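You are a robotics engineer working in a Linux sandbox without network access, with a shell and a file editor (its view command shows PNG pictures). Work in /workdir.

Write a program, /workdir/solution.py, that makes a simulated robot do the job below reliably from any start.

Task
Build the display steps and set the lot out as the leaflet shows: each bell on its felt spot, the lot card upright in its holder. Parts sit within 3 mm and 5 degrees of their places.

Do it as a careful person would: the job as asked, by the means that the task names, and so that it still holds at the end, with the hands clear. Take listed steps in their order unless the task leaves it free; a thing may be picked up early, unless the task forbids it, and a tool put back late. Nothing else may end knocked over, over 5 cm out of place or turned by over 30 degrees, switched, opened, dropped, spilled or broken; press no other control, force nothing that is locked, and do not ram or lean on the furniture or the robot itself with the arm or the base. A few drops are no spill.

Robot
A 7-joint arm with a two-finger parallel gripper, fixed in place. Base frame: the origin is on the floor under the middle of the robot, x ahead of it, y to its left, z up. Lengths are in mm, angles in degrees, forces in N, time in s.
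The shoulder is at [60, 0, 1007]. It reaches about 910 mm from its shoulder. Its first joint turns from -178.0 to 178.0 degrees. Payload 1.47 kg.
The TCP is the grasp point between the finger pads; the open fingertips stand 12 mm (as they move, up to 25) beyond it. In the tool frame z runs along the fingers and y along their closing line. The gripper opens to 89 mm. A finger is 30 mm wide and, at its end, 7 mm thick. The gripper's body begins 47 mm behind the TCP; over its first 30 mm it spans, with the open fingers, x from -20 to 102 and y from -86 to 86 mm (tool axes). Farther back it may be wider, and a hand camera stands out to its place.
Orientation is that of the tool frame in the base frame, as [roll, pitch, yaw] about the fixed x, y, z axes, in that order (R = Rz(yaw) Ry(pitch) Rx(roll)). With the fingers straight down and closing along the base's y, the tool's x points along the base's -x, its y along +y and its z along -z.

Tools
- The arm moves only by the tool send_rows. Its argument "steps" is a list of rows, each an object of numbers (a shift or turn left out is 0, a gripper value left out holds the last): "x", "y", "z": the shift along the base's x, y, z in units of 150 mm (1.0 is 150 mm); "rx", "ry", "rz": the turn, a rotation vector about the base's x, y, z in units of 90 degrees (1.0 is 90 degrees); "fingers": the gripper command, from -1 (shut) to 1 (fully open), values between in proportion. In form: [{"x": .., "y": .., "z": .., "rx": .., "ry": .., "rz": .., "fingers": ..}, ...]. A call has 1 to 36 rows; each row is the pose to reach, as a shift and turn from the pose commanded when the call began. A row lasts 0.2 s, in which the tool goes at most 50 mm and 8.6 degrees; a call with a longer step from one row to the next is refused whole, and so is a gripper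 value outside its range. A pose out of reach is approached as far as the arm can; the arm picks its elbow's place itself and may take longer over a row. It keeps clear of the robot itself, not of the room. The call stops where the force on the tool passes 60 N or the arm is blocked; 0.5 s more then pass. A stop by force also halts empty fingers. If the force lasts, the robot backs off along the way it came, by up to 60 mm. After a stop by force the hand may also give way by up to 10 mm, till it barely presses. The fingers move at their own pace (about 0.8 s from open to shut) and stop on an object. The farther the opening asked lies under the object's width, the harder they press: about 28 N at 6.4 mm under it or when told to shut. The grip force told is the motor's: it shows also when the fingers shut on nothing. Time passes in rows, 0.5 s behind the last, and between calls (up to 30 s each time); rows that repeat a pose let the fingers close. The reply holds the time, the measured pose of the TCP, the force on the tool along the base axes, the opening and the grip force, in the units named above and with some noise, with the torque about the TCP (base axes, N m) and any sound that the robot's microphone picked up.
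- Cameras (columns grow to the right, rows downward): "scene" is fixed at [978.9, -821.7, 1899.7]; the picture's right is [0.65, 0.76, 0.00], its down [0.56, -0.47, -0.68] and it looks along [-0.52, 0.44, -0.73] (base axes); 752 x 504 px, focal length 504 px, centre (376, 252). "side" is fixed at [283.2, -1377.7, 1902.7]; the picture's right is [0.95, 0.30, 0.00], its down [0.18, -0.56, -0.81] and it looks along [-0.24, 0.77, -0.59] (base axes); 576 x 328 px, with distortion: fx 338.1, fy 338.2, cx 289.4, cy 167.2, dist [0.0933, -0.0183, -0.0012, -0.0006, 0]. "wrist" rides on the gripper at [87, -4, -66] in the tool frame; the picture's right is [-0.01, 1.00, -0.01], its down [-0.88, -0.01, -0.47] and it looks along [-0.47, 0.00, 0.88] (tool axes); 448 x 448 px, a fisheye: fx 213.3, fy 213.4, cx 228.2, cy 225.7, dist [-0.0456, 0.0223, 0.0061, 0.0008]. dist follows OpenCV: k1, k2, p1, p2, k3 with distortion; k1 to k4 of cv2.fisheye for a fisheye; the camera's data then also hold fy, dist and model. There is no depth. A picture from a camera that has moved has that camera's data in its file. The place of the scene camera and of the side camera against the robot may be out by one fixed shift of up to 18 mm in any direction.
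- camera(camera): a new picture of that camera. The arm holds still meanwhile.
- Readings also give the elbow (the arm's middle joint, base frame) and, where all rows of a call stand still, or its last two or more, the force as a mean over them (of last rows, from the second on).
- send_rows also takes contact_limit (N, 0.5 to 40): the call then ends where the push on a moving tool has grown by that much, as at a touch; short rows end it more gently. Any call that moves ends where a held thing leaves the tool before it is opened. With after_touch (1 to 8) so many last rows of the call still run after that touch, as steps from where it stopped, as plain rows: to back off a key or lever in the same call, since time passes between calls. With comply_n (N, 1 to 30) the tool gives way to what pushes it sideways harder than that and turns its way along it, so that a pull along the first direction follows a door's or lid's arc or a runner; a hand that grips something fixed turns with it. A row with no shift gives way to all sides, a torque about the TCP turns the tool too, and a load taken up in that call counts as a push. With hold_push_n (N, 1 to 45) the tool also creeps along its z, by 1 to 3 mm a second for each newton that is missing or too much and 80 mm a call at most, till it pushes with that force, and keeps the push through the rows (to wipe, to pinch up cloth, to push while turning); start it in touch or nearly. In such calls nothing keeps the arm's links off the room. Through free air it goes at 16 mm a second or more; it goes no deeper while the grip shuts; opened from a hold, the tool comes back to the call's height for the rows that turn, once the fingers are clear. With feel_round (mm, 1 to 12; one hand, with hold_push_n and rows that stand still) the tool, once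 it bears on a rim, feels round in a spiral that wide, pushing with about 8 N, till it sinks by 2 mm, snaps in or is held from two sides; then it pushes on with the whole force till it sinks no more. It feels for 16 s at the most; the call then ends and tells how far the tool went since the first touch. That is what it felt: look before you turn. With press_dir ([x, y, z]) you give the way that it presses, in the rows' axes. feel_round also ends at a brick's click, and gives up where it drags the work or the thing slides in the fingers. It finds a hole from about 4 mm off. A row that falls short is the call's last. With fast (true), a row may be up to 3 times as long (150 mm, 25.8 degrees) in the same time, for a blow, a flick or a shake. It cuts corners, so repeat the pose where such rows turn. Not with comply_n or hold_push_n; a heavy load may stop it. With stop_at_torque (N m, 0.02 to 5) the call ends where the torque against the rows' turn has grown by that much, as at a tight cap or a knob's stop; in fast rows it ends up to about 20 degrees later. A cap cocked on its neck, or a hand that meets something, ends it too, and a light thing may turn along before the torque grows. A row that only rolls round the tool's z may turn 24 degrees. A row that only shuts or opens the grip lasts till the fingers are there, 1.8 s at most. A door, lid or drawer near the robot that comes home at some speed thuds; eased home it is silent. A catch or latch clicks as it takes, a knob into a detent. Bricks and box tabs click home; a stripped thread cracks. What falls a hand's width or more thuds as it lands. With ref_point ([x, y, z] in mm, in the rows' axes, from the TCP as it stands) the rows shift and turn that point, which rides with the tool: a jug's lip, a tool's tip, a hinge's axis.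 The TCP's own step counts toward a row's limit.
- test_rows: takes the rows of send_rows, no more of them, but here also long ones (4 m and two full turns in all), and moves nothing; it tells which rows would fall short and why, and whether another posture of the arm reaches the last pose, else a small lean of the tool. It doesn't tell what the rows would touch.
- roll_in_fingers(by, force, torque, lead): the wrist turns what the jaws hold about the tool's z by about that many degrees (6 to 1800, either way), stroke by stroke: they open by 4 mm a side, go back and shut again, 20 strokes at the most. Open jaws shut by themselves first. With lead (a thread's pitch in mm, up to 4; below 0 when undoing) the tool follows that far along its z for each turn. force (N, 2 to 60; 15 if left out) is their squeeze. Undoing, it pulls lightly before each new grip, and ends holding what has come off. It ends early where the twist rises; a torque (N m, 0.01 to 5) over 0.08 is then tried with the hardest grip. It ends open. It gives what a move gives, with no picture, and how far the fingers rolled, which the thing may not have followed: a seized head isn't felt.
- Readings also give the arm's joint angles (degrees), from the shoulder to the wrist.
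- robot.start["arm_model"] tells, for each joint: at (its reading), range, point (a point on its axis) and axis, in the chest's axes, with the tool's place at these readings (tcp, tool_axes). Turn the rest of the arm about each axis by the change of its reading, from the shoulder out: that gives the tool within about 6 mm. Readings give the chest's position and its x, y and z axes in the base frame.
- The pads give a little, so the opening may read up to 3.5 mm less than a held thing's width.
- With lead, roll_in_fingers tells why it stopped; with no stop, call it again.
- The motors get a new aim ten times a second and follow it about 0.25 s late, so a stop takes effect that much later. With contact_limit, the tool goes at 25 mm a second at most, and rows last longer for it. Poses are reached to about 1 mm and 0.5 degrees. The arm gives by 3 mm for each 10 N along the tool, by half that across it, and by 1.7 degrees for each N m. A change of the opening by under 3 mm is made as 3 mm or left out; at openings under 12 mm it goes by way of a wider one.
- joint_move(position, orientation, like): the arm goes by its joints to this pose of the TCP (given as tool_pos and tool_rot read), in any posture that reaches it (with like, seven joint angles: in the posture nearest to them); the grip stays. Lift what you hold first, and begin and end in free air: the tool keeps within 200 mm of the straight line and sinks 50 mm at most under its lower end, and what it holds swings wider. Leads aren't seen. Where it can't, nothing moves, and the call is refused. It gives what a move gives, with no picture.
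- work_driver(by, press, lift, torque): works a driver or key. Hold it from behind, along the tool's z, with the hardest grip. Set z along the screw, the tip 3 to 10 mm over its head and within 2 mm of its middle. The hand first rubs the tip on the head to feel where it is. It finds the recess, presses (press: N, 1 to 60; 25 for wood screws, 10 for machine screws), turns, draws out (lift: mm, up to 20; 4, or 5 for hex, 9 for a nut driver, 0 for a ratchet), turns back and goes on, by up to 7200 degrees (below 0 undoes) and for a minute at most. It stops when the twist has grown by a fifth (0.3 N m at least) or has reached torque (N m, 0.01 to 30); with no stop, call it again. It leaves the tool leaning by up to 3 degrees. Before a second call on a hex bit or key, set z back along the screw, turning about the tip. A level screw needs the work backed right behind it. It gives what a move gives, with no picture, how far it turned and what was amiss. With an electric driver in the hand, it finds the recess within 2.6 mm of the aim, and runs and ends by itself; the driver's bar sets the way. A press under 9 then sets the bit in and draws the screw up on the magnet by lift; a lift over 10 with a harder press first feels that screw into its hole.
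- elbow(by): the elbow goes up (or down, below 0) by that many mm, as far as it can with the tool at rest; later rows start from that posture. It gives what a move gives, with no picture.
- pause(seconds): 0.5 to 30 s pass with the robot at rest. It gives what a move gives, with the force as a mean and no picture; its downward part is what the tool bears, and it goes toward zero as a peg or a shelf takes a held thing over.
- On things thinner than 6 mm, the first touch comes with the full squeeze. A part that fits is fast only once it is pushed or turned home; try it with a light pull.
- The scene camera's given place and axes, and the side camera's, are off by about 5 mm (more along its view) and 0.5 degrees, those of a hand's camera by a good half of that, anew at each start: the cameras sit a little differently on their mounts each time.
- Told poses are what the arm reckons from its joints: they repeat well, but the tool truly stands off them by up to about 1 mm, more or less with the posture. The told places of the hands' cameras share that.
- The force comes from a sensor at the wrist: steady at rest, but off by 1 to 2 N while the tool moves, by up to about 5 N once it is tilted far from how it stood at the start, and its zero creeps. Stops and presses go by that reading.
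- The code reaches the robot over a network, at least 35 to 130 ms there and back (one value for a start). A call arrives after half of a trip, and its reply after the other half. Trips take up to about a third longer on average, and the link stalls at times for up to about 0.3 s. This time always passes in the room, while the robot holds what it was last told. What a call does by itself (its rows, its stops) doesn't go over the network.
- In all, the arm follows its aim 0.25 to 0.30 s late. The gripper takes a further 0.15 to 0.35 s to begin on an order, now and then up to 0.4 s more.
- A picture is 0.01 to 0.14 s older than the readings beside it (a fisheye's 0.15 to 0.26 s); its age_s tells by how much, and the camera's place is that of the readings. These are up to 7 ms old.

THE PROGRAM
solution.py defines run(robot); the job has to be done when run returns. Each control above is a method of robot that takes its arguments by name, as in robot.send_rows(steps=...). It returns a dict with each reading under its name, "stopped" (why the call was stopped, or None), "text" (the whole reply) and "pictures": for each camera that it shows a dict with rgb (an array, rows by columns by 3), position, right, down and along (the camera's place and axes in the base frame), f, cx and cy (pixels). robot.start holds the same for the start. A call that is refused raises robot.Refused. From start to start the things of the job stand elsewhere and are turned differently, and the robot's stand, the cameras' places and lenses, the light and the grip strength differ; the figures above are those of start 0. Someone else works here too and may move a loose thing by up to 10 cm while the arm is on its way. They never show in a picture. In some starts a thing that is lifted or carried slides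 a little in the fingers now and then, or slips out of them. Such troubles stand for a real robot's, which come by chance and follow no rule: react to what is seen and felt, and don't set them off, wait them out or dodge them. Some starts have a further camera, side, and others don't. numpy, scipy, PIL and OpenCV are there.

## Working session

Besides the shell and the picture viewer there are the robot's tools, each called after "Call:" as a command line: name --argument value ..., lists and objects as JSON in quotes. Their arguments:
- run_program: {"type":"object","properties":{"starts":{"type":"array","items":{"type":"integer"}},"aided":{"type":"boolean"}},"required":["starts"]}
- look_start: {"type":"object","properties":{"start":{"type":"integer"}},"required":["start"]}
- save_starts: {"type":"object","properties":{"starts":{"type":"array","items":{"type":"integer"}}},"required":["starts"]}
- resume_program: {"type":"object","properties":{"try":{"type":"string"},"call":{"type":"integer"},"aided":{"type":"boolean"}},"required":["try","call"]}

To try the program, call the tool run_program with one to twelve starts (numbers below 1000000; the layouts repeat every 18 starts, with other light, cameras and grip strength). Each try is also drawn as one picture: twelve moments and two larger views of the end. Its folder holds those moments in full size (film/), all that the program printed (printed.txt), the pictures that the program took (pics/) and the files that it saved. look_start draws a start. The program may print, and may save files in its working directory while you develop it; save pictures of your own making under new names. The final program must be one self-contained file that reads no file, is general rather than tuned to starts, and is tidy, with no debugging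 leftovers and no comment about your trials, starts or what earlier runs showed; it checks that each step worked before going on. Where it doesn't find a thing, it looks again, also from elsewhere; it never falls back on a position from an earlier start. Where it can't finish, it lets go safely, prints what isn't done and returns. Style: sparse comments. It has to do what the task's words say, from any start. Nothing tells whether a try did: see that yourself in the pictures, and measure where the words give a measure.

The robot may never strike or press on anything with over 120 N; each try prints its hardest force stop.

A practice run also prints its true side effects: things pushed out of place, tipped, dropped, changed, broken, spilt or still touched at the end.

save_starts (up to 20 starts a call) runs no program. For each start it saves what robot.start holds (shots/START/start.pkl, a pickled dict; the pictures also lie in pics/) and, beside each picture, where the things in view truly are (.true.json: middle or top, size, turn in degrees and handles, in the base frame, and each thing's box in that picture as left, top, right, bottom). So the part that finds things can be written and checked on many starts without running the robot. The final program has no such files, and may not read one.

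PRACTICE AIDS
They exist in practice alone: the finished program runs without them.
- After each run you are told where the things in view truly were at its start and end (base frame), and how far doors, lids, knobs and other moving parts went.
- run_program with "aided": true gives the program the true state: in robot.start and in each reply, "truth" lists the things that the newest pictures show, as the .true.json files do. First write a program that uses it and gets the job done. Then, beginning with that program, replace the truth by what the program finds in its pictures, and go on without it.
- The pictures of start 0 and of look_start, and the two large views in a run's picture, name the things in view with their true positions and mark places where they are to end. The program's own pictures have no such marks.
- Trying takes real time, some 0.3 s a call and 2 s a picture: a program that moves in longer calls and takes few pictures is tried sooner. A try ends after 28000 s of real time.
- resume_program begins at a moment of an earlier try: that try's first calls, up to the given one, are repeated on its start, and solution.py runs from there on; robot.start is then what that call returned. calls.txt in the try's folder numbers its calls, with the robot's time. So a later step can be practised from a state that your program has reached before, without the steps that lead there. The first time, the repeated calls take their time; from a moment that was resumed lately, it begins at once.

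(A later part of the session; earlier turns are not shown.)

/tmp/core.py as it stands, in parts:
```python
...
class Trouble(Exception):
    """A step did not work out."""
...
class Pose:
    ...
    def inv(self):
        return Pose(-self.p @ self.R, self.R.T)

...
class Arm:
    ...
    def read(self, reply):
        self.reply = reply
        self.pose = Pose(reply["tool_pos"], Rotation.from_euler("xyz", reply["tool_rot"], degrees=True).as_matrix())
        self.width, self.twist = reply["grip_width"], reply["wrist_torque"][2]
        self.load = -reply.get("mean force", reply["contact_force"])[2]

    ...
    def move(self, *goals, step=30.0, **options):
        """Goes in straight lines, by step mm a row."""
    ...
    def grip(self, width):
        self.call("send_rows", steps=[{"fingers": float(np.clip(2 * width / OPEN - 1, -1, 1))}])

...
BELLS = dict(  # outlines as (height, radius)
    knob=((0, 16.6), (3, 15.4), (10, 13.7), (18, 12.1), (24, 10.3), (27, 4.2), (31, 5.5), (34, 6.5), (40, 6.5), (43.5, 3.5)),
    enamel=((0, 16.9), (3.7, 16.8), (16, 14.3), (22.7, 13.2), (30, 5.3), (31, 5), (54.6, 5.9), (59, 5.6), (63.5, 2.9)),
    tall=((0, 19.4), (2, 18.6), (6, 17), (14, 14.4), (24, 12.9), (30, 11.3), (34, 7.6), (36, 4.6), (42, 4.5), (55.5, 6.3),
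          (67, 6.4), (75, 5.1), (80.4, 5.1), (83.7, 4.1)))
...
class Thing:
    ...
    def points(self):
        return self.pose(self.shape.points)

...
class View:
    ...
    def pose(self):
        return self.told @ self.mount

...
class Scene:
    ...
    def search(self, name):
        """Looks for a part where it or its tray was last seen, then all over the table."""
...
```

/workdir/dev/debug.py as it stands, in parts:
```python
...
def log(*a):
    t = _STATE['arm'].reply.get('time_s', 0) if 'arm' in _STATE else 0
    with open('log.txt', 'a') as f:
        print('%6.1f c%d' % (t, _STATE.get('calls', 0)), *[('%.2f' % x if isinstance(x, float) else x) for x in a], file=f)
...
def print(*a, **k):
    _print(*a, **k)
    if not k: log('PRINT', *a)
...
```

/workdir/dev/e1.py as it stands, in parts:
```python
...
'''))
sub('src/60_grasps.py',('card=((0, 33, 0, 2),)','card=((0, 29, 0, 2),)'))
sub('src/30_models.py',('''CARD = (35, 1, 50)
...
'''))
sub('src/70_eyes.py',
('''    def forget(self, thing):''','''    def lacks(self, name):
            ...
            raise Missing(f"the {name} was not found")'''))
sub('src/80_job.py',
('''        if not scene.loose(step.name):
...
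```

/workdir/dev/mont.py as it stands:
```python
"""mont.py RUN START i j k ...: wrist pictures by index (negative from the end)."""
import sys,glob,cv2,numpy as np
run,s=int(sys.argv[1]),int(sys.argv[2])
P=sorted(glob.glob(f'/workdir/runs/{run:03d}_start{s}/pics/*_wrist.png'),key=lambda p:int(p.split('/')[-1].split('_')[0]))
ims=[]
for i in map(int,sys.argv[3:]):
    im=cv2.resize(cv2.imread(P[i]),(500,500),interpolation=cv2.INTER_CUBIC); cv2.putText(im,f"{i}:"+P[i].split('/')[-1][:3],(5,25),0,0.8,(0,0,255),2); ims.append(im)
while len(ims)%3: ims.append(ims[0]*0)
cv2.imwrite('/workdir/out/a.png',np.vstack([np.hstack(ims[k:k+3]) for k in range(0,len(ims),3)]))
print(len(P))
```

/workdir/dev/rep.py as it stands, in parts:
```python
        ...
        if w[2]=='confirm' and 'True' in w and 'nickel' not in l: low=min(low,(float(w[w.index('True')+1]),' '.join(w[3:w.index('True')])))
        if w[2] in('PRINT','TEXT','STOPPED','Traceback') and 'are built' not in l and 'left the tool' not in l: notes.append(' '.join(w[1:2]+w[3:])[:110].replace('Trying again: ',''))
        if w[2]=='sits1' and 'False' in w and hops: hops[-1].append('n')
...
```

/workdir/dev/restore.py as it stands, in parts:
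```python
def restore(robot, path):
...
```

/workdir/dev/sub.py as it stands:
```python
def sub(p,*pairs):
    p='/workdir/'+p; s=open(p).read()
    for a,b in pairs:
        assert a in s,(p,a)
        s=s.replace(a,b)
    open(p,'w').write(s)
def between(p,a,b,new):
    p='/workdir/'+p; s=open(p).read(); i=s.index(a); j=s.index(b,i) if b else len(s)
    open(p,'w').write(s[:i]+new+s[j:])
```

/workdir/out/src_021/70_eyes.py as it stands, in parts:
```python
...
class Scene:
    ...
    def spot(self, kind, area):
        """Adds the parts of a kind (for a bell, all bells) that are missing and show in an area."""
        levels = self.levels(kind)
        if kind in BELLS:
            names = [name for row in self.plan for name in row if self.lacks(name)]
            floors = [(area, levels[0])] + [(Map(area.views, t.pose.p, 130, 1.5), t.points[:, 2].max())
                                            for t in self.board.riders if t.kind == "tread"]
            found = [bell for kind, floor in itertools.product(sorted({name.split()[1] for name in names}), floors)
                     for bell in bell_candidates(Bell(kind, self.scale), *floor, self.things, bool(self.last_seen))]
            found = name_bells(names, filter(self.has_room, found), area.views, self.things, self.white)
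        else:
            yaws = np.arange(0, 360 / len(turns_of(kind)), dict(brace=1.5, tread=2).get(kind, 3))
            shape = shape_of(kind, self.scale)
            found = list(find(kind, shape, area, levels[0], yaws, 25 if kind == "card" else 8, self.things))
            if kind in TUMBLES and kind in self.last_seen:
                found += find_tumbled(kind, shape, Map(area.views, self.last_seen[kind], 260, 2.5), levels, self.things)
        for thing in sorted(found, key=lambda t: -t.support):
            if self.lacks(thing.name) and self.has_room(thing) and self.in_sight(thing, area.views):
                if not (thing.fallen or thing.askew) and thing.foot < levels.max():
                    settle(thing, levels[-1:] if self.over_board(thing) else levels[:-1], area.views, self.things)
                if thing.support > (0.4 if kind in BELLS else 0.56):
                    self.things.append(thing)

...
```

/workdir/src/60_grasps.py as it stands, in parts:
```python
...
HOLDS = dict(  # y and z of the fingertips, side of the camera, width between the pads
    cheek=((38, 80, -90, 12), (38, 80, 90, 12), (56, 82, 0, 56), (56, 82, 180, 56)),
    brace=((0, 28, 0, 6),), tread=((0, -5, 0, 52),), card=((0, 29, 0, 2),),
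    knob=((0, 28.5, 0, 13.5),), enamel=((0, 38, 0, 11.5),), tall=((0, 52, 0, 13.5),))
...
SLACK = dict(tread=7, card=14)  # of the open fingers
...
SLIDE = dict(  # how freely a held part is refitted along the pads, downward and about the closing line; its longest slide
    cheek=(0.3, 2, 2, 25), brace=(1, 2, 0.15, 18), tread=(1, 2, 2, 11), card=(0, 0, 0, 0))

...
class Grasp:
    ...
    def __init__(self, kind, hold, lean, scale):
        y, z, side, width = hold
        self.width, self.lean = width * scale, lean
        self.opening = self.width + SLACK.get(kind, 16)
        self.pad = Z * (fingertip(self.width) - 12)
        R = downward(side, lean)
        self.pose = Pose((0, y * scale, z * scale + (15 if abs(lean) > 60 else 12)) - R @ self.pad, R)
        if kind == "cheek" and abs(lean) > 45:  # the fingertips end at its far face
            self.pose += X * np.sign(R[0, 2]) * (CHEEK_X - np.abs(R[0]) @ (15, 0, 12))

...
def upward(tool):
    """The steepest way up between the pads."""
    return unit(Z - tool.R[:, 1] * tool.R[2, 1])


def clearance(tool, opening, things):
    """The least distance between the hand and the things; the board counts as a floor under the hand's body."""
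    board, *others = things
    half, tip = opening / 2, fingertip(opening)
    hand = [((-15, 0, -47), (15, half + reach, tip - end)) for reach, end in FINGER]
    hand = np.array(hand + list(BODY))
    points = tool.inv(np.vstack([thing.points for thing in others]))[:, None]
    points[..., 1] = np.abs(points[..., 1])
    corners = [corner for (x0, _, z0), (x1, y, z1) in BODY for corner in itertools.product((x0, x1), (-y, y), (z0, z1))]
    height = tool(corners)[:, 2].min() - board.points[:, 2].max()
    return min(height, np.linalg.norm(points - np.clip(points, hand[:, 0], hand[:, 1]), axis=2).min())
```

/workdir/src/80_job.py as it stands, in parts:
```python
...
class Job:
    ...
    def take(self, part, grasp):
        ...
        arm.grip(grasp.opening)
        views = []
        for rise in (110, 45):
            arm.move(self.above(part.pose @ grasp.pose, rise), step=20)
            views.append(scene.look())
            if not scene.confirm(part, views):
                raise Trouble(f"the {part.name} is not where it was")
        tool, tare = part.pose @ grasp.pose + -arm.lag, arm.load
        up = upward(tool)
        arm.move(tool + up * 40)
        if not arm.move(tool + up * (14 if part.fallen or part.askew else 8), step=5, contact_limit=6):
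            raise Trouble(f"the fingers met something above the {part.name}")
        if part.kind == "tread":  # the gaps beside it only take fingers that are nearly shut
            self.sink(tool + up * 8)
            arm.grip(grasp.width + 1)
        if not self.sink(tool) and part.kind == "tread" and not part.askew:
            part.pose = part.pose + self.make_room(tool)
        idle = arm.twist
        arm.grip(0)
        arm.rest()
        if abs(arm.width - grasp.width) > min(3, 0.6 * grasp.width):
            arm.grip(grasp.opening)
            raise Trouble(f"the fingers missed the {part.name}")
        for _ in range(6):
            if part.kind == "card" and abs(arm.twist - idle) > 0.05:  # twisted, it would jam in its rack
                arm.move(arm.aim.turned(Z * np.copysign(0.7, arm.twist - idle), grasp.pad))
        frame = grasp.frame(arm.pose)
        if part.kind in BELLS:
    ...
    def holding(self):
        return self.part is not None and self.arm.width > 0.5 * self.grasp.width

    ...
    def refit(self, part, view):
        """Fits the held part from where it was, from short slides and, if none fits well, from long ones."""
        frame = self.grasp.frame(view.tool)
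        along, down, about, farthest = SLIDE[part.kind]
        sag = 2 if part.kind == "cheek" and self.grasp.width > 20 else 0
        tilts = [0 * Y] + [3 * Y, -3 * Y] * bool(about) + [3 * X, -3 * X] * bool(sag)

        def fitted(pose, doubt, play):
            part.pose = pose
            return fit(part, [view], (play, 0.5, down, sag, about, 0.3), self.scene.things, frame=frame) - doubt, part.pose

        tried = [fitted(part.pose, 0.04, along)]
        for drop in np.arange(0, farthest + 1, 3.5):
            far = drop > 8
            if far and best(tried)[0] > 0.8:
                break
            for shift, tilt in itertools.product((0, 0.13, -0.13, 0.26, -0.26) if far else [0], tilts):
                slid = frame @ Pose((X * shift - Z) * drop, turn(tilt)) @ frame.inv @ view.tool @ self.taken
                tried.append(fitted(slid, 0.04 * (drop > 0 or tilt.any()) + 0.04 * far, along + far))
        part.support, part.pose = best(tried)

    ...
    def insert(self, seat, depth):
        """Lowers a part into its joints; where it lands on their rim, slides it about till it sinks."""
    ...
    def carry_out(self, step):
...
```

View /workdir/out/a.png

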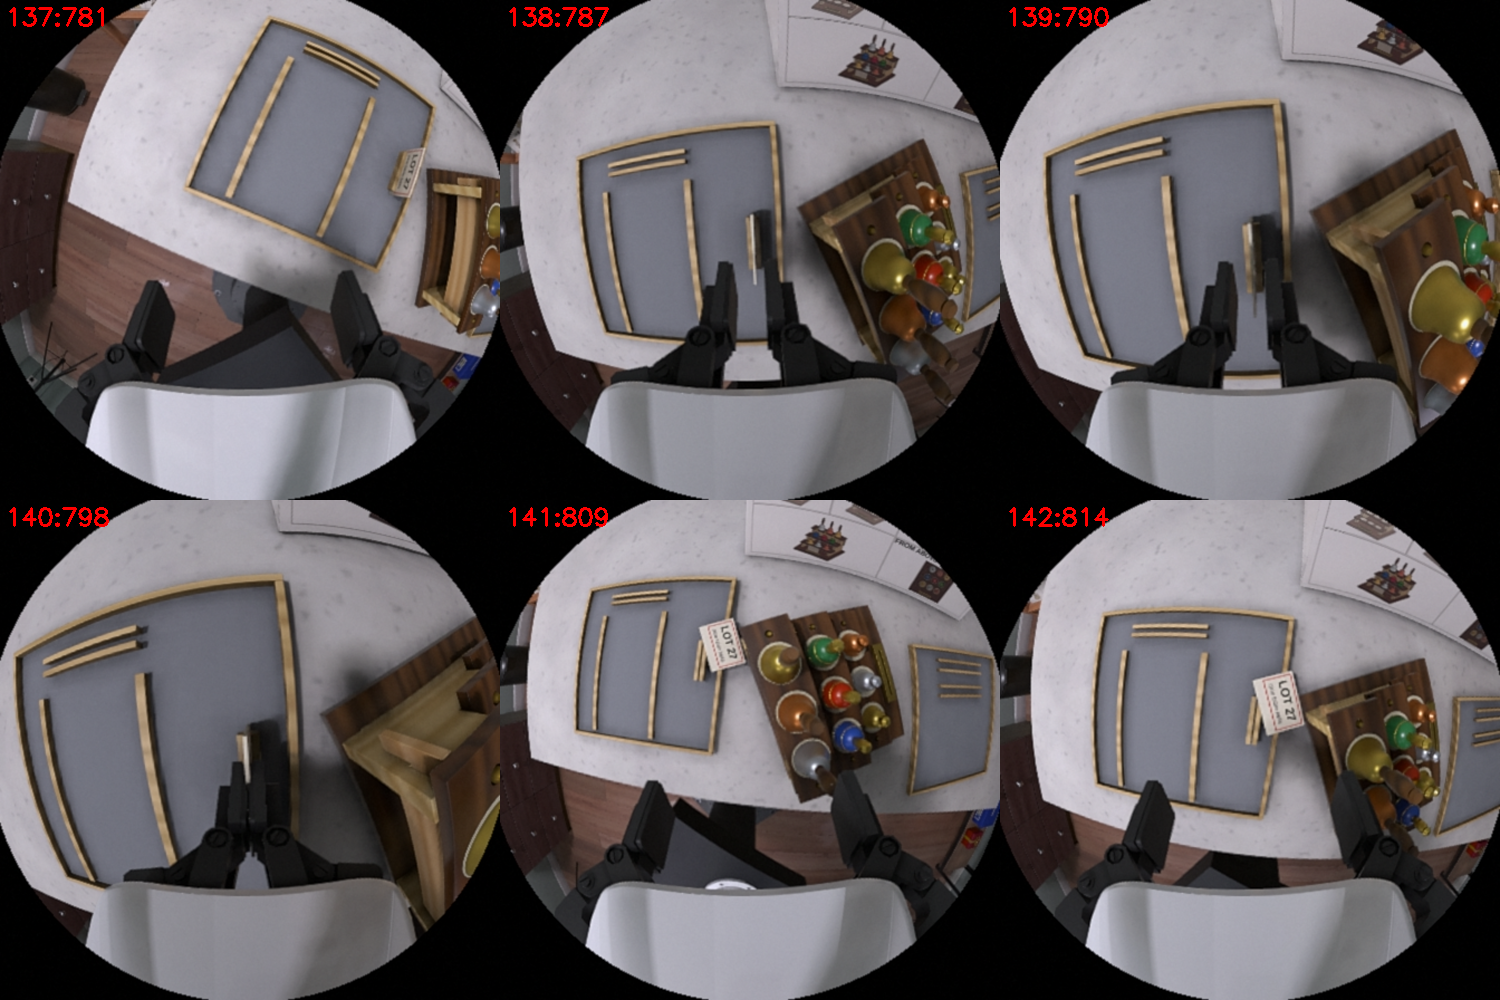

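```bash
cd /workdir && rm -rf out/src_025 && cp -r src out/src_025 && python3 - <<'E'
import sys; sys.path.insert(0,'dev')
from sub import *
sub('src/60_grasps.py',
 ("cheek=((38, 80, -90, 12), (38, 80, 90, 12),","cheek=((38, 73, -90, 12), (38, 73, 90, 12),"),
 ("brace=((0, 28, 0, 6),), tread=((0, -5, 0, 52),), card=((0, 29, 0, 2),),","brace=((0, 23, 0, 6),), tread=((0, -5, 0, 52),), card=((0, 24, 0, 2),),"),
 ("cheek=(0.3, 2, 2, 25), brace=(1, 2, 0.15, 18),","cheek=(0.3, 2, 2, 32), brace=(1, 2, 0.15, 7),"),
 ("        self.opening = self.width + SLACK.get(kind, 16)\n","        self.opening = self.width + SLACK.get(kind, 16)\n        self.squeeze = self.width - 10 if width > 20 else 0\n"),
 ("    points = tool.inv(np.vstack([thing.points for thing in others]))[:, None]\n",
  "    holder = board.points[board.points[:, 2] > board.pose.p[2] + 3]\n    points = tool.inv(np.vstack([holder] + [thing.points for thing in others]))[:, None]\n"),
 ("- board.points[:, 2].max()\n","- holder[:, 2].max()\n"))
sub('src/80_job.py',
 ("[3 * Y, -3 * Y] * bool(about)","[3 * Y, -3 * Y] * (about > 1)"),
 ("""        arm.move(tool + up * 40)
        if not arm.move(tool + up * (14 if part.fallen or part.askew else 8), step=5, contact_limit=6):
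""","""        arm.move(tool + up * 40)
        if tumbled:  # it may lie close to a rim
            arm.grip(grasp.width + 7)
        if not arm.move(tool + up * (14 if tumbled else 8), step=5, contact_limit=6):
"""),
 ("        up = upward(tool)\n        arm.move(tool + up * 40)","        up, tumbled = upward(tool), part.fallen or part.askew\n        arm.move(tool + up * 40)"),
 ("        idle = arm.twist\n        arm.grip(0)\n","        idle = arm.twist\n        arm.grip(grasp.squeeze)\n"),
 ("self.arm.width > 0.5 * self.grasp.width","self.arm.width > (self.grasp.width + self.grasp.squeeze) / 2"))
sub('src/70_eyes.py',
 ("""        for thing in sorted(found, key=lambda t: -t.support):
            if self.lacks""","""        needed = 0.4 if kind in BELLS else 0.62 if kind == "card" and kind in self.last_seen else 0.56
        for thing in sorted(found, key=lambda t: -t.support):
            if self.lacks"""),
 ("if thing.support > (0.4 if kind in BELLS else 0.56):","if thing.support > needed:"))
E
./build.sh; grep -n "met something" -B6 runs/025_start70/log.txt | head -40; grep -n "STOPPED" -B8 -A3 runs/025_start58/log.txt
```

```text
172- 624.5 c473 touch None [ 2.8  0.  15.6] 
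173- 629.3 c477 PRINT Setting the green enamel: the fingers missed the green enamel.
174- 651.9 c497 spot v92 enamel green enamel 0.62 [542. 101. 768.] 102
175- 678.8 c503   confirm v93 green enamel True 0.68 [ 0.15 -1.68 -0.  ] 0.64
176- 681.3 c506   confirm v94 green enamel True 0.61 [-0.13 -0.38 -0.01] -0.19
177- 684.4 c508 touch None [0.5 0.2 4.4] 
178: 684.4 c508 PRINT Setting the green enamel: the fingers met something above the green enamel.
179- 704.8 c526 spot v97 enamel green enamel 0.64 [542. 101. 768.] 102
180- 734.1 c532   confirm v98 green enamel True 0.71 [ 0.16 -1.12 -0.01] 0.53
181- 736.6 c535   confirm v99 green enamel True 0.67 [-0.02 -0.25 -0.02] -0.86
182- 739.6 c537 touch None [0.6 0.5 4.8] 
183: 739.6 c537 PRINT Setting the green enamel: the fingers met something above the green enamel.
184- 760.1 c555 spot v102 enamel green enamel 0.68 [541. 101. 767.] 103
185- 789.9 c561   confirm v103 green enamel True 0.71 [ 1.03 -1.06 -0.  ] -0.46
186- 792.4 c564   confirm v104 green enamel True 0.63 [ 0.11 -0.32 -0.02] -0.55
187- 795.3 c566 touch None [0.7 0.2 5.3] 
188: 795.3 c566 PRINT Setting the green enamel: the fingers met something above the green enamel.
189- 817.2 c584 spot v107 enamel green enamel 0.66 [541. 101. 768.] 102
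190- 845.5 c590   confirm v108 green enamel True 0.66 [ 0.18 -1.68  0.  ] 0.04
191- 848.0 c593   confirm v109 green enamel True 0.65 [ 0.04 -0.06 -0.01] -0.39
192- 851.0 c595 touch None [ 0.3 -0.1  4.7] 
193: 851.0 c595 PRINT Setting the green enamel: the fingers met something above the green enamel.
194- 872.5 c613 spot v112 enamel green enamel 0.66 [541. 101. 767.] 102
195- 899.6 c619   confirm v113 green enamel True 0.70 [ 0.92 -0.73 -0.01] -0.95
196- 902.1 c622   confirm v114 green enamel True 0.69 [-0.17 -0.09 -0.02] -0.38
197- 905.1 c624 touch None [0.5 0.  5.5] 
198: 905.1 c624 PRINT Setting the green enamel: the fingers met something above the green enamel.
199- 927.0 c642 spot v117 enamel green enamel 0.63 [541. 101. 767.] 103
200- 953.6 c648   confirm v118 green enamel True 0.71 [ 0.72 -1.31 -0.  ] -0.48
201- 956.1 c651   confirm v119 green enamel True 0.69 [-0.04 -0.22 -0.01] -0.52
202- 959.0 c653 touch None [0.2 0.3 5.4] 
203: 959.0 c653 PRINT Setting the green enamel: the fingers met something above the green enamel.
204- 981.1 c671 spot v122 enamel green enamel 0.63 [541. 101. 767.] 102
205-1007.6 c677   confirm v123 green enamel True 0.73 [ 0.43 -1.11 -0.01] 0.02
206-1010.2 c680   confirm v124 green enamel True 0.69 [-0.09 -0.15 -0.02] -0.18
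207-1013.1 c682 touch None [0.6 0.3 5.2] 
208:1013.1 c682 PRINT Setting the green enamel: the fingers met something above the green enamel.
209-1033.5 c700 spot v127 enamel green enamel 0.64 [541. 101. 767.] 102
210-1061.3 c706   confirm v128 green enamel True 0.70 [ 0.17 -2.15  0.  ] 1.21
211-1064.0 c709   confirm v129 green enamel True 0.63 [ 0.37  0.21 -0.01] -1.68
16- 124.1 c71   held v18 cheek 0.78 [-0.1  0.5  0.4] [ 0.  -0.2 -0.1] w 11.60 lag [0. 0.] 
17- 124.1 c71   confirm v18 board True 0.85 [ 0.2  -0.   -0.04] -0.05
18- 131.0 c75   confirm v19 board True 0.79 [-0.13  0.48 -0.  ] 0.09
19- 131.0 c75   confirm v19 cheek True 0.81 [-0.12  0.13  0.03] 0.14
20- 131.0 c75 sits1 cheek True 0.81 [0.  0.2 0. ] 0.00
21- 138.6 c80   confirm v20 cheek True 0.83 [ 0.14 -0.48 -0.02] -0.35
22- 141.3 c83   confirm v21 cheek True 0.82 [ 0.13 -0.07 -0.04] -0.01
23- 149.2 c90 pick cheek w 0.17 lean 0 side -90 [-0.1 -0.1  0.1]
24: 152.2 c93 STOPPED stopped in row 2: the held thing left the tool; the commanded pose is now the measured one
25- 152.2 c93 TEXT heard: thud
26- 153.4 c93 PRINT Setting the cheek: the part slipped out of the fingers.
27- 167.6 c105 spot v25 cheek cheek 0.77 [708. -24. 763.] 97*
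28- 204.7 c110   confirm v26 cheek True 0.82 [-0.83 -0.59  0.87] -0.02
29- 207.4 c113   confirm v27 cheek True 0.78 [-0.23  0.11 -0.4 ] -2.30
30- 216.2 c120 pick cheek w -0.18 lean 90 side 180 [ 0.5 -0.3  0.1]
31: 216.2 c121 STOPPED stopped in row 2: the held thing left the tool; the commanded pose is now the measured one
32- 217.6 c121 PRINT Setting the cheek: the part slipped out of the fingers.
33- 232.8 c135 spot v31 cheek cheek 0.73 [708. -25. 768.] 104*
34- 268.5 c140   confirm v32 cheek True 0.79 [-0.62 -0.92  1.13] -1.65
--
36- 280.1 c150 pick cheek w -0.18 lean 90 side 180 [0.4 0.4 0. ]
37- 282.8 c152 TEXT put back cheek parking
38- 288.2 c157   held v35 cheek 0.76 [-0.1 -0.1 -0.6] [ 0.   0.6 -0.1] w 28.40 lag [-0.26 -0.43] 
39- 297.6 c158 touch cheek [ 0.3  0.3 -0.2] free
40- 299.6 c159 touch cheek [-0.1  0.6  7.1] 
41- 309.0 c167   confirm v36 cheek True 0.83 [-0.69  0.45  0.02] 0.16
42- 311.7 c170   confirm v37 cheek True 0.82 [0.07 0.13 0.02] 0.72
43- 316.5 c173 touch None [-0.1  0.8  7.7] 
44: 317.4 c175 STOPPED stopped in row 1: the force on the tool passed its limit at 60 N (the readings are from after the stop); the commanded pose is now the measured one
45- 318.8 c175 PRINT Setting the cheek: the arm was stopped on its way.
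46- 333.8 c188 spot v40 cheek cheek 0.85 [432. 169. 759.] 90*
47- 369.2 c193   confirm v41 cheek True 0.84 [-0.59 -0.44  0.16] -104.15
--
115- 602.8 c369   held v74 tread 0.82 [-0.2  0.1  0.1] [ 0.  -0.3  0. ] w 49.20 lag [ 0.  -0.1] 
116- 602.8 c369   confirm v74 board True 0.77 [0.19 0.17 0.01] 0.05
117- 607.8 c373   confirm v75 board True 0.76 [-0.42  0.23  0.05] 0.02
118- 607.8 c373   confirm v75 tread True 0.87 [-0.23  0.05  0.03] -0.01
119- 607.8 c373 sits1 tread True 0.87 [-0.1  0.2  0. ] 0.00
120- 613.5 c379   confirm v76 tread True 0.91 [ 0.06 -0.36 -0.02] -0.12
121- 616.2 c382   confirm v77 tread True 0.91 [ 0.09 -0.05 -0.01] 0.05
122- 625.4 c390 pick tread w 0.06 lean 0 side 0 [-0.6  0.   1.8]
123: 626.5 c392 STOPPED stopped in row 4: the held thing left the tool; the commanded pose is now the measured one
124- 627.8 c392 PRINT Setting the tread: the part slipped out of the fingers.
125- 641.9 c405 spot v81 tread tread 0.84 [374. 456. 752.] 0
126- 671.6 c409   confirm v82 tread True 0.92 [ 0.12 -0.32 -0.02] 0.01
--
246-1063.5 c714 touch copper knob [0.4 0.2 7.8] 
247-1067.9 c718   confirm v133 board True 0.75 [-0.15 -0.02  0.06] 0.08
248-1067.9 c718   confirm v133 copper knob True 0.79 [0.82 0.15 0.  ] -0.00
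249-1067.9 c718 sits1 copper knob True 0.79 [ 0.5 -0.6  0. ] 0.00
250-1085.3 c732 spot v136 card card 0.82 [398. 315. 745.] 0
251-1093.8 c738   confirm v137 card True 0.78 [-0.54  0.56 -0.  ] -0.35
252-1096.5 c741   confirm v138 card True 0.69 [ 0.85 -1.31  0.  ] -2.12
253-1105.4 c749 pick card w 0.09 lean 25 side 0 [-0.4  1.6 -0.3]
254:1108.5 c752 STOPPED stopped in row 5: the held thing left the tool; the commanded pose is now the measured one
255-1109.9 c752 PRINT Setting the card: the part slipped out of the fingers.
256-1128.9 c770 spot v142 card
257-1141.7 c780 spot v145 card card 0.58 [424. 459. 745.] 0
```

```bash
cd /workdir && cat build.sh; ls dev | tr '\n' ' '; echo; cat dev/exp7.py; cat dev/d.py; python3 dev/mont.py 25 70 88 89 90 94 95 96
```

```text
#!/bin/sh
cd /workdir
cat src/[1-9]*.py > solution.py
[ "$1" = final ] || cat dev/debug.py $1 >> solution.py
python3 -m py_compile solution.py
base0.py common.py d.py debug.py drops.py e1.py ends.py exp1.py exp2.py exp3.py exp4.py exp5.py exp6.py exp7.py fin.py forces.py hops.py lint.py mont.py refb.py refine.py rep.py restore.py rp.py slips.py sub.py t1.py t10.py t11.py t12.py t13.py t14.py t15.py t16.py t17.py t18.py t19.py t2.py t20.py t21.py t22.py t23.py t24.py t25.py t26.py t27.py t28.py t29.py t3.py t30.py t31.py t32.py t33.py t34.py t35.py t36.py t37.py t38.py t39.py t4.py t40.py t41.py t42.py t43.py t44.py t45.py t46.py t47.py t48.py t5.py t6.py t7.py t8.py t9.py 


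# stop after the cheeks
_carry = Job.carry_out
def carry(self, step):
    if step.name != 'cheek': raise Trouble('the test ends here')
    _carry(self, step)
Job.carry_out = carry
import glob as _g, time
from common import *
_src=''.join(open(f).read() for f in sorted(_g.glob('/workdir/src/[1-8]*.py')))
open('/tmp/core.py','w').write(_src)
exec(compile(_src,'/tmp/core.py','exec'))
IDS=[0,1,2,3,4,5,6,7,8,10,11,13]
def toolpose(r): return Pose(r['tool_pos'],Rotation.from_euler('xyz',r['tool_rot'],degrees=True).as_matrix())
def data(i,run=7):
    d=pickle.load(open(f'/workdir/runs/{run:03d}_start{i}/data.pkl','rb')); m=Pose(); V={}
    for v in d['views']: V.setdefault(v['tag'],[]).append(View(v['pic'],toolpose(v['reply']),v['reply']['grip_width'],m))
    return d['truth'],V,m
def tpose(t,dz=0): return Pose([*t['centre'][:2],(t['foot_top_z'][0]+t['centre'][2]-t['size'][2]/2)/2+dz],turn(Z*t['yaw']))
def tscale(T): return sum(max(t['size'][:2]) for t in T if t['name'] in('display board','slotted brace'))/424
def overlay(view,things,k=2,others=None,crop=None):
    im=cv2.resize((255*(view.rgb/255)**.75).astype(np.uint8),None,fx=k,fy=k,interpolation=cv2.INTER_CUBIC)
    for t in things:
        p,tg=visible_edges(view,t,things if others is None else others)
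        o,s,_=measure_edges(view,p,tg,3)
        for q,g in zip(view.project(p),s*np.exp(-(o/1.2)**2)):
            cv2.circle(im,tuple(np.round(((q+.5)*k-.5)*8).astype(int)),6,(0,255,255) if g>.4 else (255,0,255),-1,cv2.LINE_AA,3)
    if crop:
        c=view.project(things[0].pose(things[0].shape.boxes.reshape(-1,3).mean(0)))*k; w,h=crop
        x=int(np.clip(c[0]-w/2,0,im.shape[1]-w));y=int(np.clip(c[1]-h/2,0,im.shape[0]-h)); im=im[y:y+h,x:x+w]
    return im
def calib(i):
    T,V,m=data(i); f=f'/workdir/out/cal{i}.pkl'
    b,s,mp,mR=pickle.load(open(f,'rb')); m.p,m.R=mp,mR
    return T,V,Thing('board',board_shape(s),Pose(*b)),s
def rdir(run,start): return f'/workdir/runs/{run:03d}_start{start}'
def rv(run,start,n):
    d=pickle.load(open(rdir(run,start)+f'/v{n:03d}.pkl','rb')); s=d['scale']
    v=View(d['pic'],Pose(*d['tool']),d['width'],Pose(*d['mount'])); v.s=s; v.truth=d['truth']; v.white=d['white']; v.call=d['call']; v.n=n
    v.things=[Thing(nm,leaflet_shape() if nm=='leaflet' else shape_of(nm.split()[-1],s),Pose(p,R)) for nm,p,R,_ in d['things']]
    if v.things: v.board=v.things[0]; v.board.riders=[t for t,x in zip(v.things,d['things']) if x[3]]
    v.part=None
    if d['held']: v.part=v.things[d['held'][0]]; v.held=Pose(*d['held'][1:]); v.part.pose=v.tool@v.held
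    return v
def show(v,things=None,k=2,box=None):
    im=overlay(v,[t for t in v.things if t not in v.board.riders] if things is None else things,k,v.things)
    if box: im=im[int(box[1]*k):int(box[3]*k),int(box[0]*k):int(box[2]*k)].copy()
    cv2.putText(im,'v%d'%v.n,(4,16),0,.6,(255,255,0),2); return im
HALF=dict(cheek=59.5,brace=24.6,tread=4.3,knob=22,enamel=31.5,tall=42,board=-3,card=26)
def nviews(run,start): return len(_g.glob(rdir(run,start)+'/v*.pkl'))
def true_of(v,t):
    c=t.pose(Z*HALF[t.kind]*v.s)
    m=[x for x in v.truth or [] if all(w in x['name'] for w in t.name.split())]
    return (min(m,key=lambda x:np.linalg.norm(x['centre']-c)),c) if m else (None,c)
def scene_of(v,run,st):
    d=pickle.load(open(rdir(run,st)+f'/v{v.n:03d}.pkl','rb')); sc=Scene.__new__(Scene); sc.kin=Kinematics(load_start(0))
    sc.board,sc.things,sc.scale,sc.white,sc.plan,sc.trays,sc.last_seen=v.board,list(v.things),v.s,v.white,d['plan'],d['trays'],{'x':0}
    return sc
177
```

View /workdir/out/a.png

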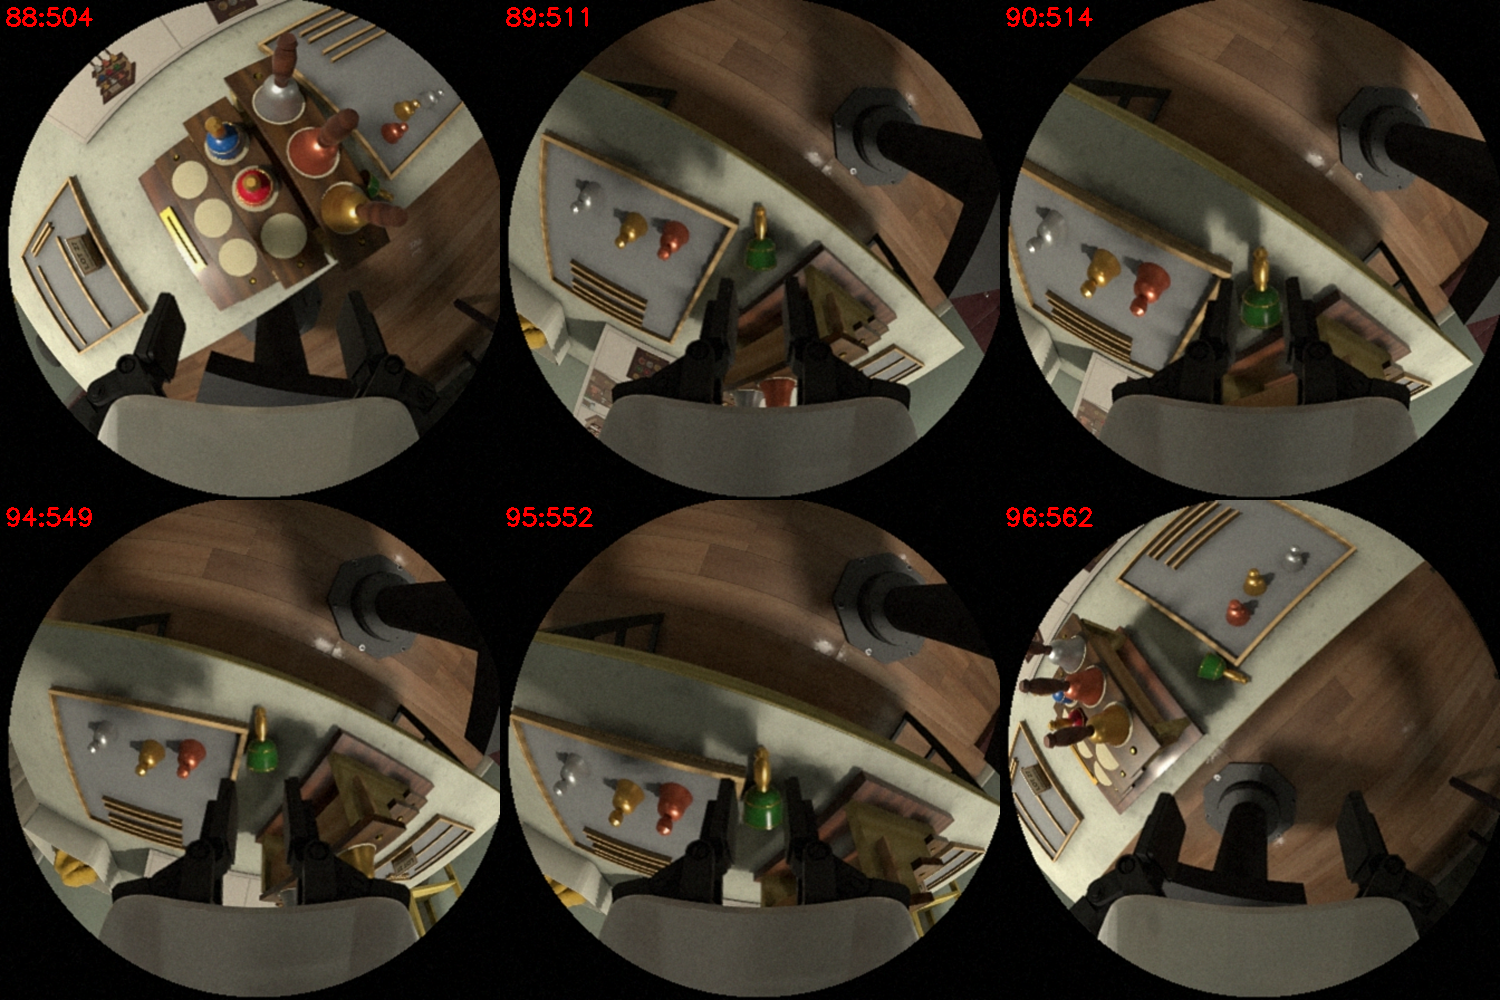

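```bash
cd /workdir && ls -d runs/*/log.txt | wc -l; for f in runs/01[3-9]_*/log.txt runs/02*/log.txt; do n=$(grep -c "slipped out" $f); if [ $n -gt 0 ]; then echo "$(dirname $f | cut -d/ -f2) $(grep -q 'are built' $f && echo OK || echo FAIL): $(grep PRINT $f | grep -v 'are built' | sed 's/.*PRINT //; s/Setting the //; s/Trying again: //; s/the part slipped out of the fingers/slip/; s/the fingers met something above.*/met/; s/there is no way.*/noway/; s/the fingers missed.*/missed/;s/the .* is not where.*/notwhere/' | uniq -c | awk '{$1=($1>1?$1"x":"")}1' | tr '\n' ' ' | cut -c1-330)"; fi; done; for f in runs/022*/printed.txt; do echo $f $(cat $f | sed 's/Setting the //;s/the part slipped out of the fingers/slip/' | uniq | cut -c1-60 | head -8); done; cat dev/restore.py
```

```text
78
017_start14 FAIL:  card: slip.  [] 
018_start19 OK:  green enamel: slip. 6x card: notwhere  card: slip. 
018_start24 FAIL: 2x tread: slip. 7x tread: notwhere  Stopped because the tread could not be set in its place. Not done: tread, nickel tall, copper tall, brass tall, blue enamel, red enamel, green enamel, brass knob, nickel knob, copper knob, card. 
018_start27 FAIL:  cheek: slip. 5x cheek: the cheek did not go in.  Stopped because the cheek could not be set in its place. Not done: cheek, cheek, brace, tread, tread, tread, nickel tall, copper tall, brass tall, blue enamel, red enamel, green enamel, brass knob, nickel knob, copper knob, card. 
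019_start31 FAIL:  cheek notwhere  tread slip  brace slip  card notwhere 
020_start43 FAIL:  DROP cheek [-0. 0. 80.]  cheek: test drop.  cheek: slip.  tread: slip.  olution.py", line 1634, in spot 
021_start49 OK:  cheek: slip.  tread: slip.  tread: missed  tread: slip. 
021_start50 OK: 2x cheek: slip. 
021_start54 OK:  red enamel: slip.  card: slip. 
023_start58 FAIL:  cheek: slip.  Stopped because the test ends here. Not done: brace, tread, tread, tread, nickel tall, copper tall, brass tall, blue enamel, red enamel, green enamel, brass knob, nickel knob, copper knob, card. 
025_start58 FAIL: 2x cheek: slip.  cheek: the arm was stopped on its way.  tread: slip.  card: slip. 11x card: notwhere  card: the card was not found. 10x card: notwhere  Stopped because not all of the lot could be set out. Not done: card. 
025_start60 OK:  red enamel: slip.  card: notwhere 
025_start67 OK:  brace: something is in the way of the brace.  red enamel: notwhere  green enamel: slip. 
025_start70 OK:  green enamel: slip.  green enamel: missed 8x green enamel: met  brass knob: notwhere  green enamel: missed 
runs/022_start56/printed.txt red enamel: the red enamel is not where it was. The steps are built and the lot is set out.
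runs/022_start57/printed.txt The steps are built and the lot is set out.
runs/022_start58/printed.txt cheek: something is in the way of the cheek. Stopped because the cheek could not be set in its place. Not
runs/022_start59/printed.txt nickel knob: the fingers missed the nickel knob. nickel knob: the nickel knob is not where it was. The steps are built and the lot is set out.
runs/022_start60/printed.txt cheek: something is in the way of the cheek. Stopped because the cheek could not be set in its place. Not
runs/022_start61/printed.txt cheek: slip. blue enamel: slip. red enamel: slip. copper knob: the copper knob is not where it was. The steps are built and the lot is set out.
runs/022_start62/printed.txt copper knob: the copper knob is not where it was. The steps are built and the lot is set out.
runs/022_start63/printed.txt blue enamel: slip. card: slip. card: the card is not where it was. card: the card was not found. Stopped because not all of the lot could be set out. Not don
runs/022_start64/printed.txt red enamel: the red enamel is not where it was. The steps are built and the lot is set out.
runs/022_start65/printed.txt The steps are built and the lot is set out.

def restore(robot, path):
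    d = pickle.load(open(path, 'rb')); robot = _Spy(robot)
    if 'wrist' not in robot.start.get('pictures', {}): robot.start['pictures'] = robot.camera(camera='wrist')['pictures']
    st = pickle.load(open('/workdir/shots/0/start.pkl', 'rb'))
    r = robot.pause(seconds=0.5)
    for k, x in r.items():
        if k != 'pictures': robot.start[k] = x
    robot.start.setdefault('arm_model', st['arm_model'])
    job = Job(robot); sc = job.scene; s = sc.scale = d['scale']; sc.white = d['white']
    sc.mount.p, sc.mount.R = d['mount']
    sc.things = [Thing(n, leaflet_shape() if n == 'leaflet' else shape_of(n.split()[-1], s), Pose(p, R)) for n, p, R, _ in d['things']]
    sc.board = sc.things[0]; sc.board.riders = [t for t, x in zip(sc.things, d['things']) if x[3]]
    sc.plan = d.get('plan') or [[f'{f} {k}' for f in fs] for k, fs in ROWS]; sc.trays = d.get('trays', {})
    job.steps = job.list_steps()
    for st in job.steps:
        for t in sc.board.riders:
            if t.name.split()[-1] == st.name.split()[-1] and np.linalg.norm(t.pose.p - sc.board.pose(st.seat.p)) < 9: st.part = t
    if d['held']: job.part = sc.things[d['held'][0]]; job.taken = job.held = Pose(*d['held'][1:])
    return job
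```

```bash
cd /workdir && cat > dev/t50.py <<'E'
import glob,re,numpy as np,sys
from scipy.spatial.transform import Rotation
def get(l,k):
    m=re.search(k+r': \[([^\]]+)\]',l); return np.array(m.group(1).split(','),float)
for f in sorted(glob.glob('/workdir/runs/0[12][0-9]_*/log.txt')):
    try: R={int(l.split()[0]):l for l in open(f.replace('log.txt','replies.txt'))}
    except: continue
    L=open(f).read().splitlines()
    for i,l in enumerate(L):
        if 'touch None' in l:
            v=np.array(re.search(r'\[(.*?)\]',l).group(1).split(),float); c=int(l.split()[1][1:])
            nxt=[x for x in L[i+1:i+6] if 'pick' in x or 'PRINT' in x]
            if v[2]<3 or not nxt: continue
            a,b=R[c-1],R[c]
            try:
                M=Rotation.from_euler('xyz',get(b,'tool_rot'),degrees=True).as_matrix()
                F=get(b,'contact_force')-get(a,'contact_force'); T=get(b,'wrist_torque')-get(a,'wrist_torque')
            except Exception as e: continue
            print(f.split('/')[-2],c,v[2],'F',(F@M).round(1),'Tx %.2f'%(T@np.cross(M[:,1],[0,0,1])),' '.join(nxt[0].split()[2:5]))
E
python3 dev/t50.py | tail -50
```

```text
013_start1 253 6.1 F [ 0.4  0.1 -0.2] Tx 0.03 pick tread w
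013_start14 168 6.1 F [-0.7  0.7 -1.4] Tx -0.01 pick tread w
013_start6 194 6.2 F [-0.  -0.2 -0.6] Tx 0.05 pick tread w
013_start9 159 7.1 F [ 0.  -0.1 -0.8] Tx -0.04 pick tread w
013_start9 255 6.6 F [ 0.  -0.  -0.2] Tx 0.02 pick tread w
017_start14 29 8.3 F [-0.5  0.1 -0.2] Tx 0.00 pick copper knob
018_start19 181 7.2 F [ 0.   0.6 -0.6] Tx -0.05 pick tread w
018_start24 189 5.9 F [ 0.   0.4 -1. ] Tx 0.03 pick tread w
018_start28 187 5.6 F [-0.1 -0.1 -0.1] Tx 0.02 pick tread w
019_start37 112 6.3 F [ 0.1 -0.1 -0.1] Tx 0.01 pick tread w
019_start37 115 6.6 F [-0.1  0.2 -0.2] Tx -0.01 pick tread w
020_start41 309 5.8 F [ 0.7 -0.8 -1. ] Tx -0.01 pick tread w
020_start42 237 5.9 F [-0.   0.  -0.3] Tx 0.01 pick tread w
020_start45 201 6.6 F [-0.3 -0.1 -0.8] Tx -0.05 pick tread w
020_start45 204 4.3 F [-0.1  0.3 -0.3] Tx -0.03 pick tread w
020_start45 207 6.2 F [ 0.1 -1.6 -0.7] Tx -0.03 pick tread w
021_start49 242 11.3 F [ 1.4 -1.2  3.8] Tx -0.13 PRINT Setting the
021_start49 273 11.4 F [-0.8  0.  -0.5] Tx 0.03 PRINT Setting the
021_start49 301 10.1 F [ 1.4 -1.3  3.9] Tx -0.14 pick tread w
021_start50 330 5.1 F [-0.6  0.6 -0.5] Tx -0.04 pick tread w
021_start55 184 5.8 F [ 0.2  0.6 -0.6] Tx -0.02 pick tread w
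021_start55 187 6.1 F [ 0.1 -0.1 -1. ] Tx 0.06 pick tread w
025_start58 173 7.7 F [-1.5 -0.5 -1.8] Tx 0.08 PRINT Setting the
025_start58 199 6.1 F [-0.2 -0.5 -0.6] Tx 0.01 pick cheek w
025_start60 249 5.8 F [-0.2 -0.6 -0.8] Tx 0.02 pick tread w
025_start60 252 5.6 F [ 0.1 -0.3 -0.9] Tx 0.01 pick tread w
025_start63 172 6.9 F [ 0.1 -0.3 -0.6] Tx -0.04 pick tread w
025_start63 175 7.0 F [-0.   0.1 -0.8] Tx -0.03 pick tread w
025_start63 178 7.1 F [ 0.2 -0.7 -0.4] Tx -0.02 pick tread w
025_start70 473 15.6 F [0.1 0.3 1. ] Tx 0.02 PRINT Setting the
025_start70 508 4.4 F [-0.7  0.2 -1.1] Tx 0.01 PRINT Setting the
025_start70 537 4.8 F [-0.5  0.5 -1.4] Tx 0.00 PRINT Setting the
025_start70 566 5.3 F [ 0.4 -0.1 -0.4] Tx 0.02 PRINT Setting the
025_start70 595 4.7 F [ 1.1  1.3 -1.8] Tx -0.02 PRINT Setting the
025_start70 624 5.5 F [-0.   0.7 -2.1] Tx 0.04 PRINT Setting the
025_start70 653 5.4 F [ 0.2  0.3 -0.6] Tx -0.04 PRINT Setting the
025_start70 682 5.2 F [-0.1  0.3 -1.6] Tx 0.07 PRINT Setting the
025_start70 711 5.2 F [ 0.4  1.1 -1.5] Tx -0.07 PRINT Setting the
025_start70 917 16.8 F [-0.2  1.1  4.1] Tx 0.11 PRINT Setting the
025_start70 951 4.6 F [-0.   0.6 -0.5] Tx -0.04 pick green enamel
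```

```bash
cd /workdir && python3 - <<'E'
import sys; sys.path.insert(0,'dev')
from sub import *
between('src/80_job.py',"        tool, tare = part.pose @ grasp.pose + -arm.lag, arm.load\n","        idle = arm.twist\n",
"""        tare = arm.load
        self.reach_round(part, grasp)
""")
between('src/80_job.py',"    def sink(self, tool):","    # -------- setting down",
'''    def reach_round(self, part, grasp):
        """Feels the open fingers down on both sides of a part."""
        arm, tool = self.arm, part.pose @ grasp.pose + -self.arm.lag
        up, rolled = upward(tool), part.fallen and part.kind in BELLS
        arm.move(tool + up * 40)
        near = 8
        if part.fallen or part.askew:  # it may lie close to a rim
            arm.grip(grasp.width + 7)
            near = 24 if rolled else 14
        if not arm.move(tool + up * near, step=5, contact_limit=6):
            raise Trouble(f"the fingers met something above the {part.name}")
        if part.kind == "tread":  # the gaps beside it only take fingers that are nearly shut
            self.sink(tool + up * 8)
            arm.grip(grasp.width + 1)
        self.sink(tool)
        if rolled:
            self.make_room(part, tool, enough=9, nudges=4)
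        elif part.kind == "tread" and not part.askew:
            self.make_room(part, tool, enough=0.5, nudges=2)

    def sink(self, tool):
        """Brings the open fingers down to a pose, or to just above what stops them."""
        if not self.arm.move(tool, step=2, contact_limit=6):
            self.arm.move(Pose(self.arm.pose.p + upward(tool), tool.R))

    def make_room(self, part, tool, enough, nudges):
        """Nudges the part between the fingers aside till they sink near enough to their pose."""
        arm = self.arm
        step = tool.R[:, 1] * np.copysign(4, (self.scene.trays.get("treads", tool.p) - tool.p) @ tool.R[:, 1])
        for _ in range(nudges):
            height = arm.aim.p[2] - tool.p[2]
            if height < enough:
                return
            tool, part.pose = tool + step, part.pose + step
            arm.move(tool + Z * height, step=2, contact_limit=6)
            self.sink(tool)
            if arm.aim.p[2] - tool.p[2] > height - 1:
                step = step * -1.8

''')
E
cat > dev/exp8.py <<'E'
exec(open('/workdir/dev/restore.py').read())
def run(robot):
    _STATE.clear()
    job = restore(robot, '/workdir/runs/025_start70/v092.pkl')
    job.scene.last_seen['green enamel'] = np.array([542., 101, 760])
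    try:
        job.carry_out([s for s in job.steps if s.name == 'green enamel'][0])
    except Exception: print(traceback.format_exc()[-600:])
E
python3 - <<'E'
import pickle,re
s=open('/workdir/dev/exp8.py').read().replace("exec(open('/workdir/dev/restore.py').read())",open('/workdir/dev/restore.py').read())
open('/workdir/dev/exp8.py','w').write(s)
print(pickle.load(open('/workdir/runs/025_start70/v092.pkl','rb'))['call'])
E
./build.sh dev/exp8.py; sed -n 495,499p runs/025_start70/calls.txt | cut -c1-100
```

```text
497
495 652.0 s camera
496 671.1 s send_rows
497 673.9 s joint_move
498 675.6 s send_rows
499 677.6 s send_rows
```

Call:
resume_program --try "025_start70" --call 495

```text
start 70: the program ran to its end; ended at 1059 s after 261 calls; force stops 0; side effects: none; picture: runs/026_start70/film.png
truly, at the start (base frame, mm): display board middle [449.0, 229.0, 760.0], turned -131.0 degrees; stepped cheek middle [745.0, 154.0, 809.0], turned -120.0 degrees; stepped cheek middle [767.0, 192.0, 809.0], turned -120.0 degrees; slotted brace middle [283.0, 594.0, 776.0], turned 141.0 degrees; display tread middle [175.0, 446.0, 765.0], turned 140.0 degrees; display tread middle [203.0, 504.0, 765.0], turned 141.0 degrees; display tread middle [246.0, 557.0, 765.0], turned 141.0 degrees; brass knob bell middle [656.0, 60.0, 774.0], turned -51.0 degrees; nickel knob bell middle [705.0, 19.0, 774.0], turned -135.0 degrees; copper knob bell middle [609.0, 73.0, 774.0], turned -58.0 degrees; blue enamel bell middle [643.0, 109.0, 783.0], turned -136.0 degrees; red enamel bell middle [701.0, 63.0, 783.0], turned 43.0 degrees; green enamel bell middle [756.0, -17.0, 783.0], turned -66.0 degrees; tall nickel bell middle [711.0, 112.0, 793.0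], turned 30.0 degrees; tall copper bell middle [636.0, 177.0, 793.0], turned 62.0 degrees; tall brass bell middle [780.0, 65.0, 793.0], turned 172.0 degrees
truly, at the end (base frame, mm): display board middle [448.0, 230.0, 760.0], turned -131.0 degrees; stepped cheek middle [515.0, 276.0, 807.0], turned -131.0 degrees; stepped cheek middle [413.0, 157.0, 807.0], turned -130.0 degrees; slotted brace middle [514.0, 173.0, 828.0], turned 49.0 degrees; display tread middle [424.0, 250.0, 793.0], turned 49.0 degrees; display tread middle [464.0, 217.0, 825.0], turned 49.0 degrees; display tread middle [503.0, 183.0, 856.0], turned 50.0 degrees; brass knob bell middle [660.0, 60.0, 774.0], turned -51.0 degrees; nickel knob bell middle [710.0, 19.0, 774.0], turned -134.0 degrees; copper knob bell middle [613.0, 73.0, 774.0], turned -58.0 degrees; blue enamel bell middle [495.0, 253.0, 858.0], turned -12.0 degrees; red enamel bell middle [464.0, 217.0, 858.0], turned -178.0 degrees; green enamel bell middle [432.0, 180.0, 858.0], turned 15.0 degrees; tall nickel bell middle [534.0, 220.0, 899.0], turned 52.0 degrees; tall copper bell middle [503.0, 183.0, 899.0], turned 82.0 degrees; tall brass bell middle [471.0, 148.0, 899.0], turned -171.0 degrees
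Setting the green enamel: the fingers missed the green enamel.
Setting the green enamel: the part slipped out of the fingers.
Setting the green enamel: the fingers missed the green enamel.
Setting the green enamel: the fingers missed the green enamel.
```

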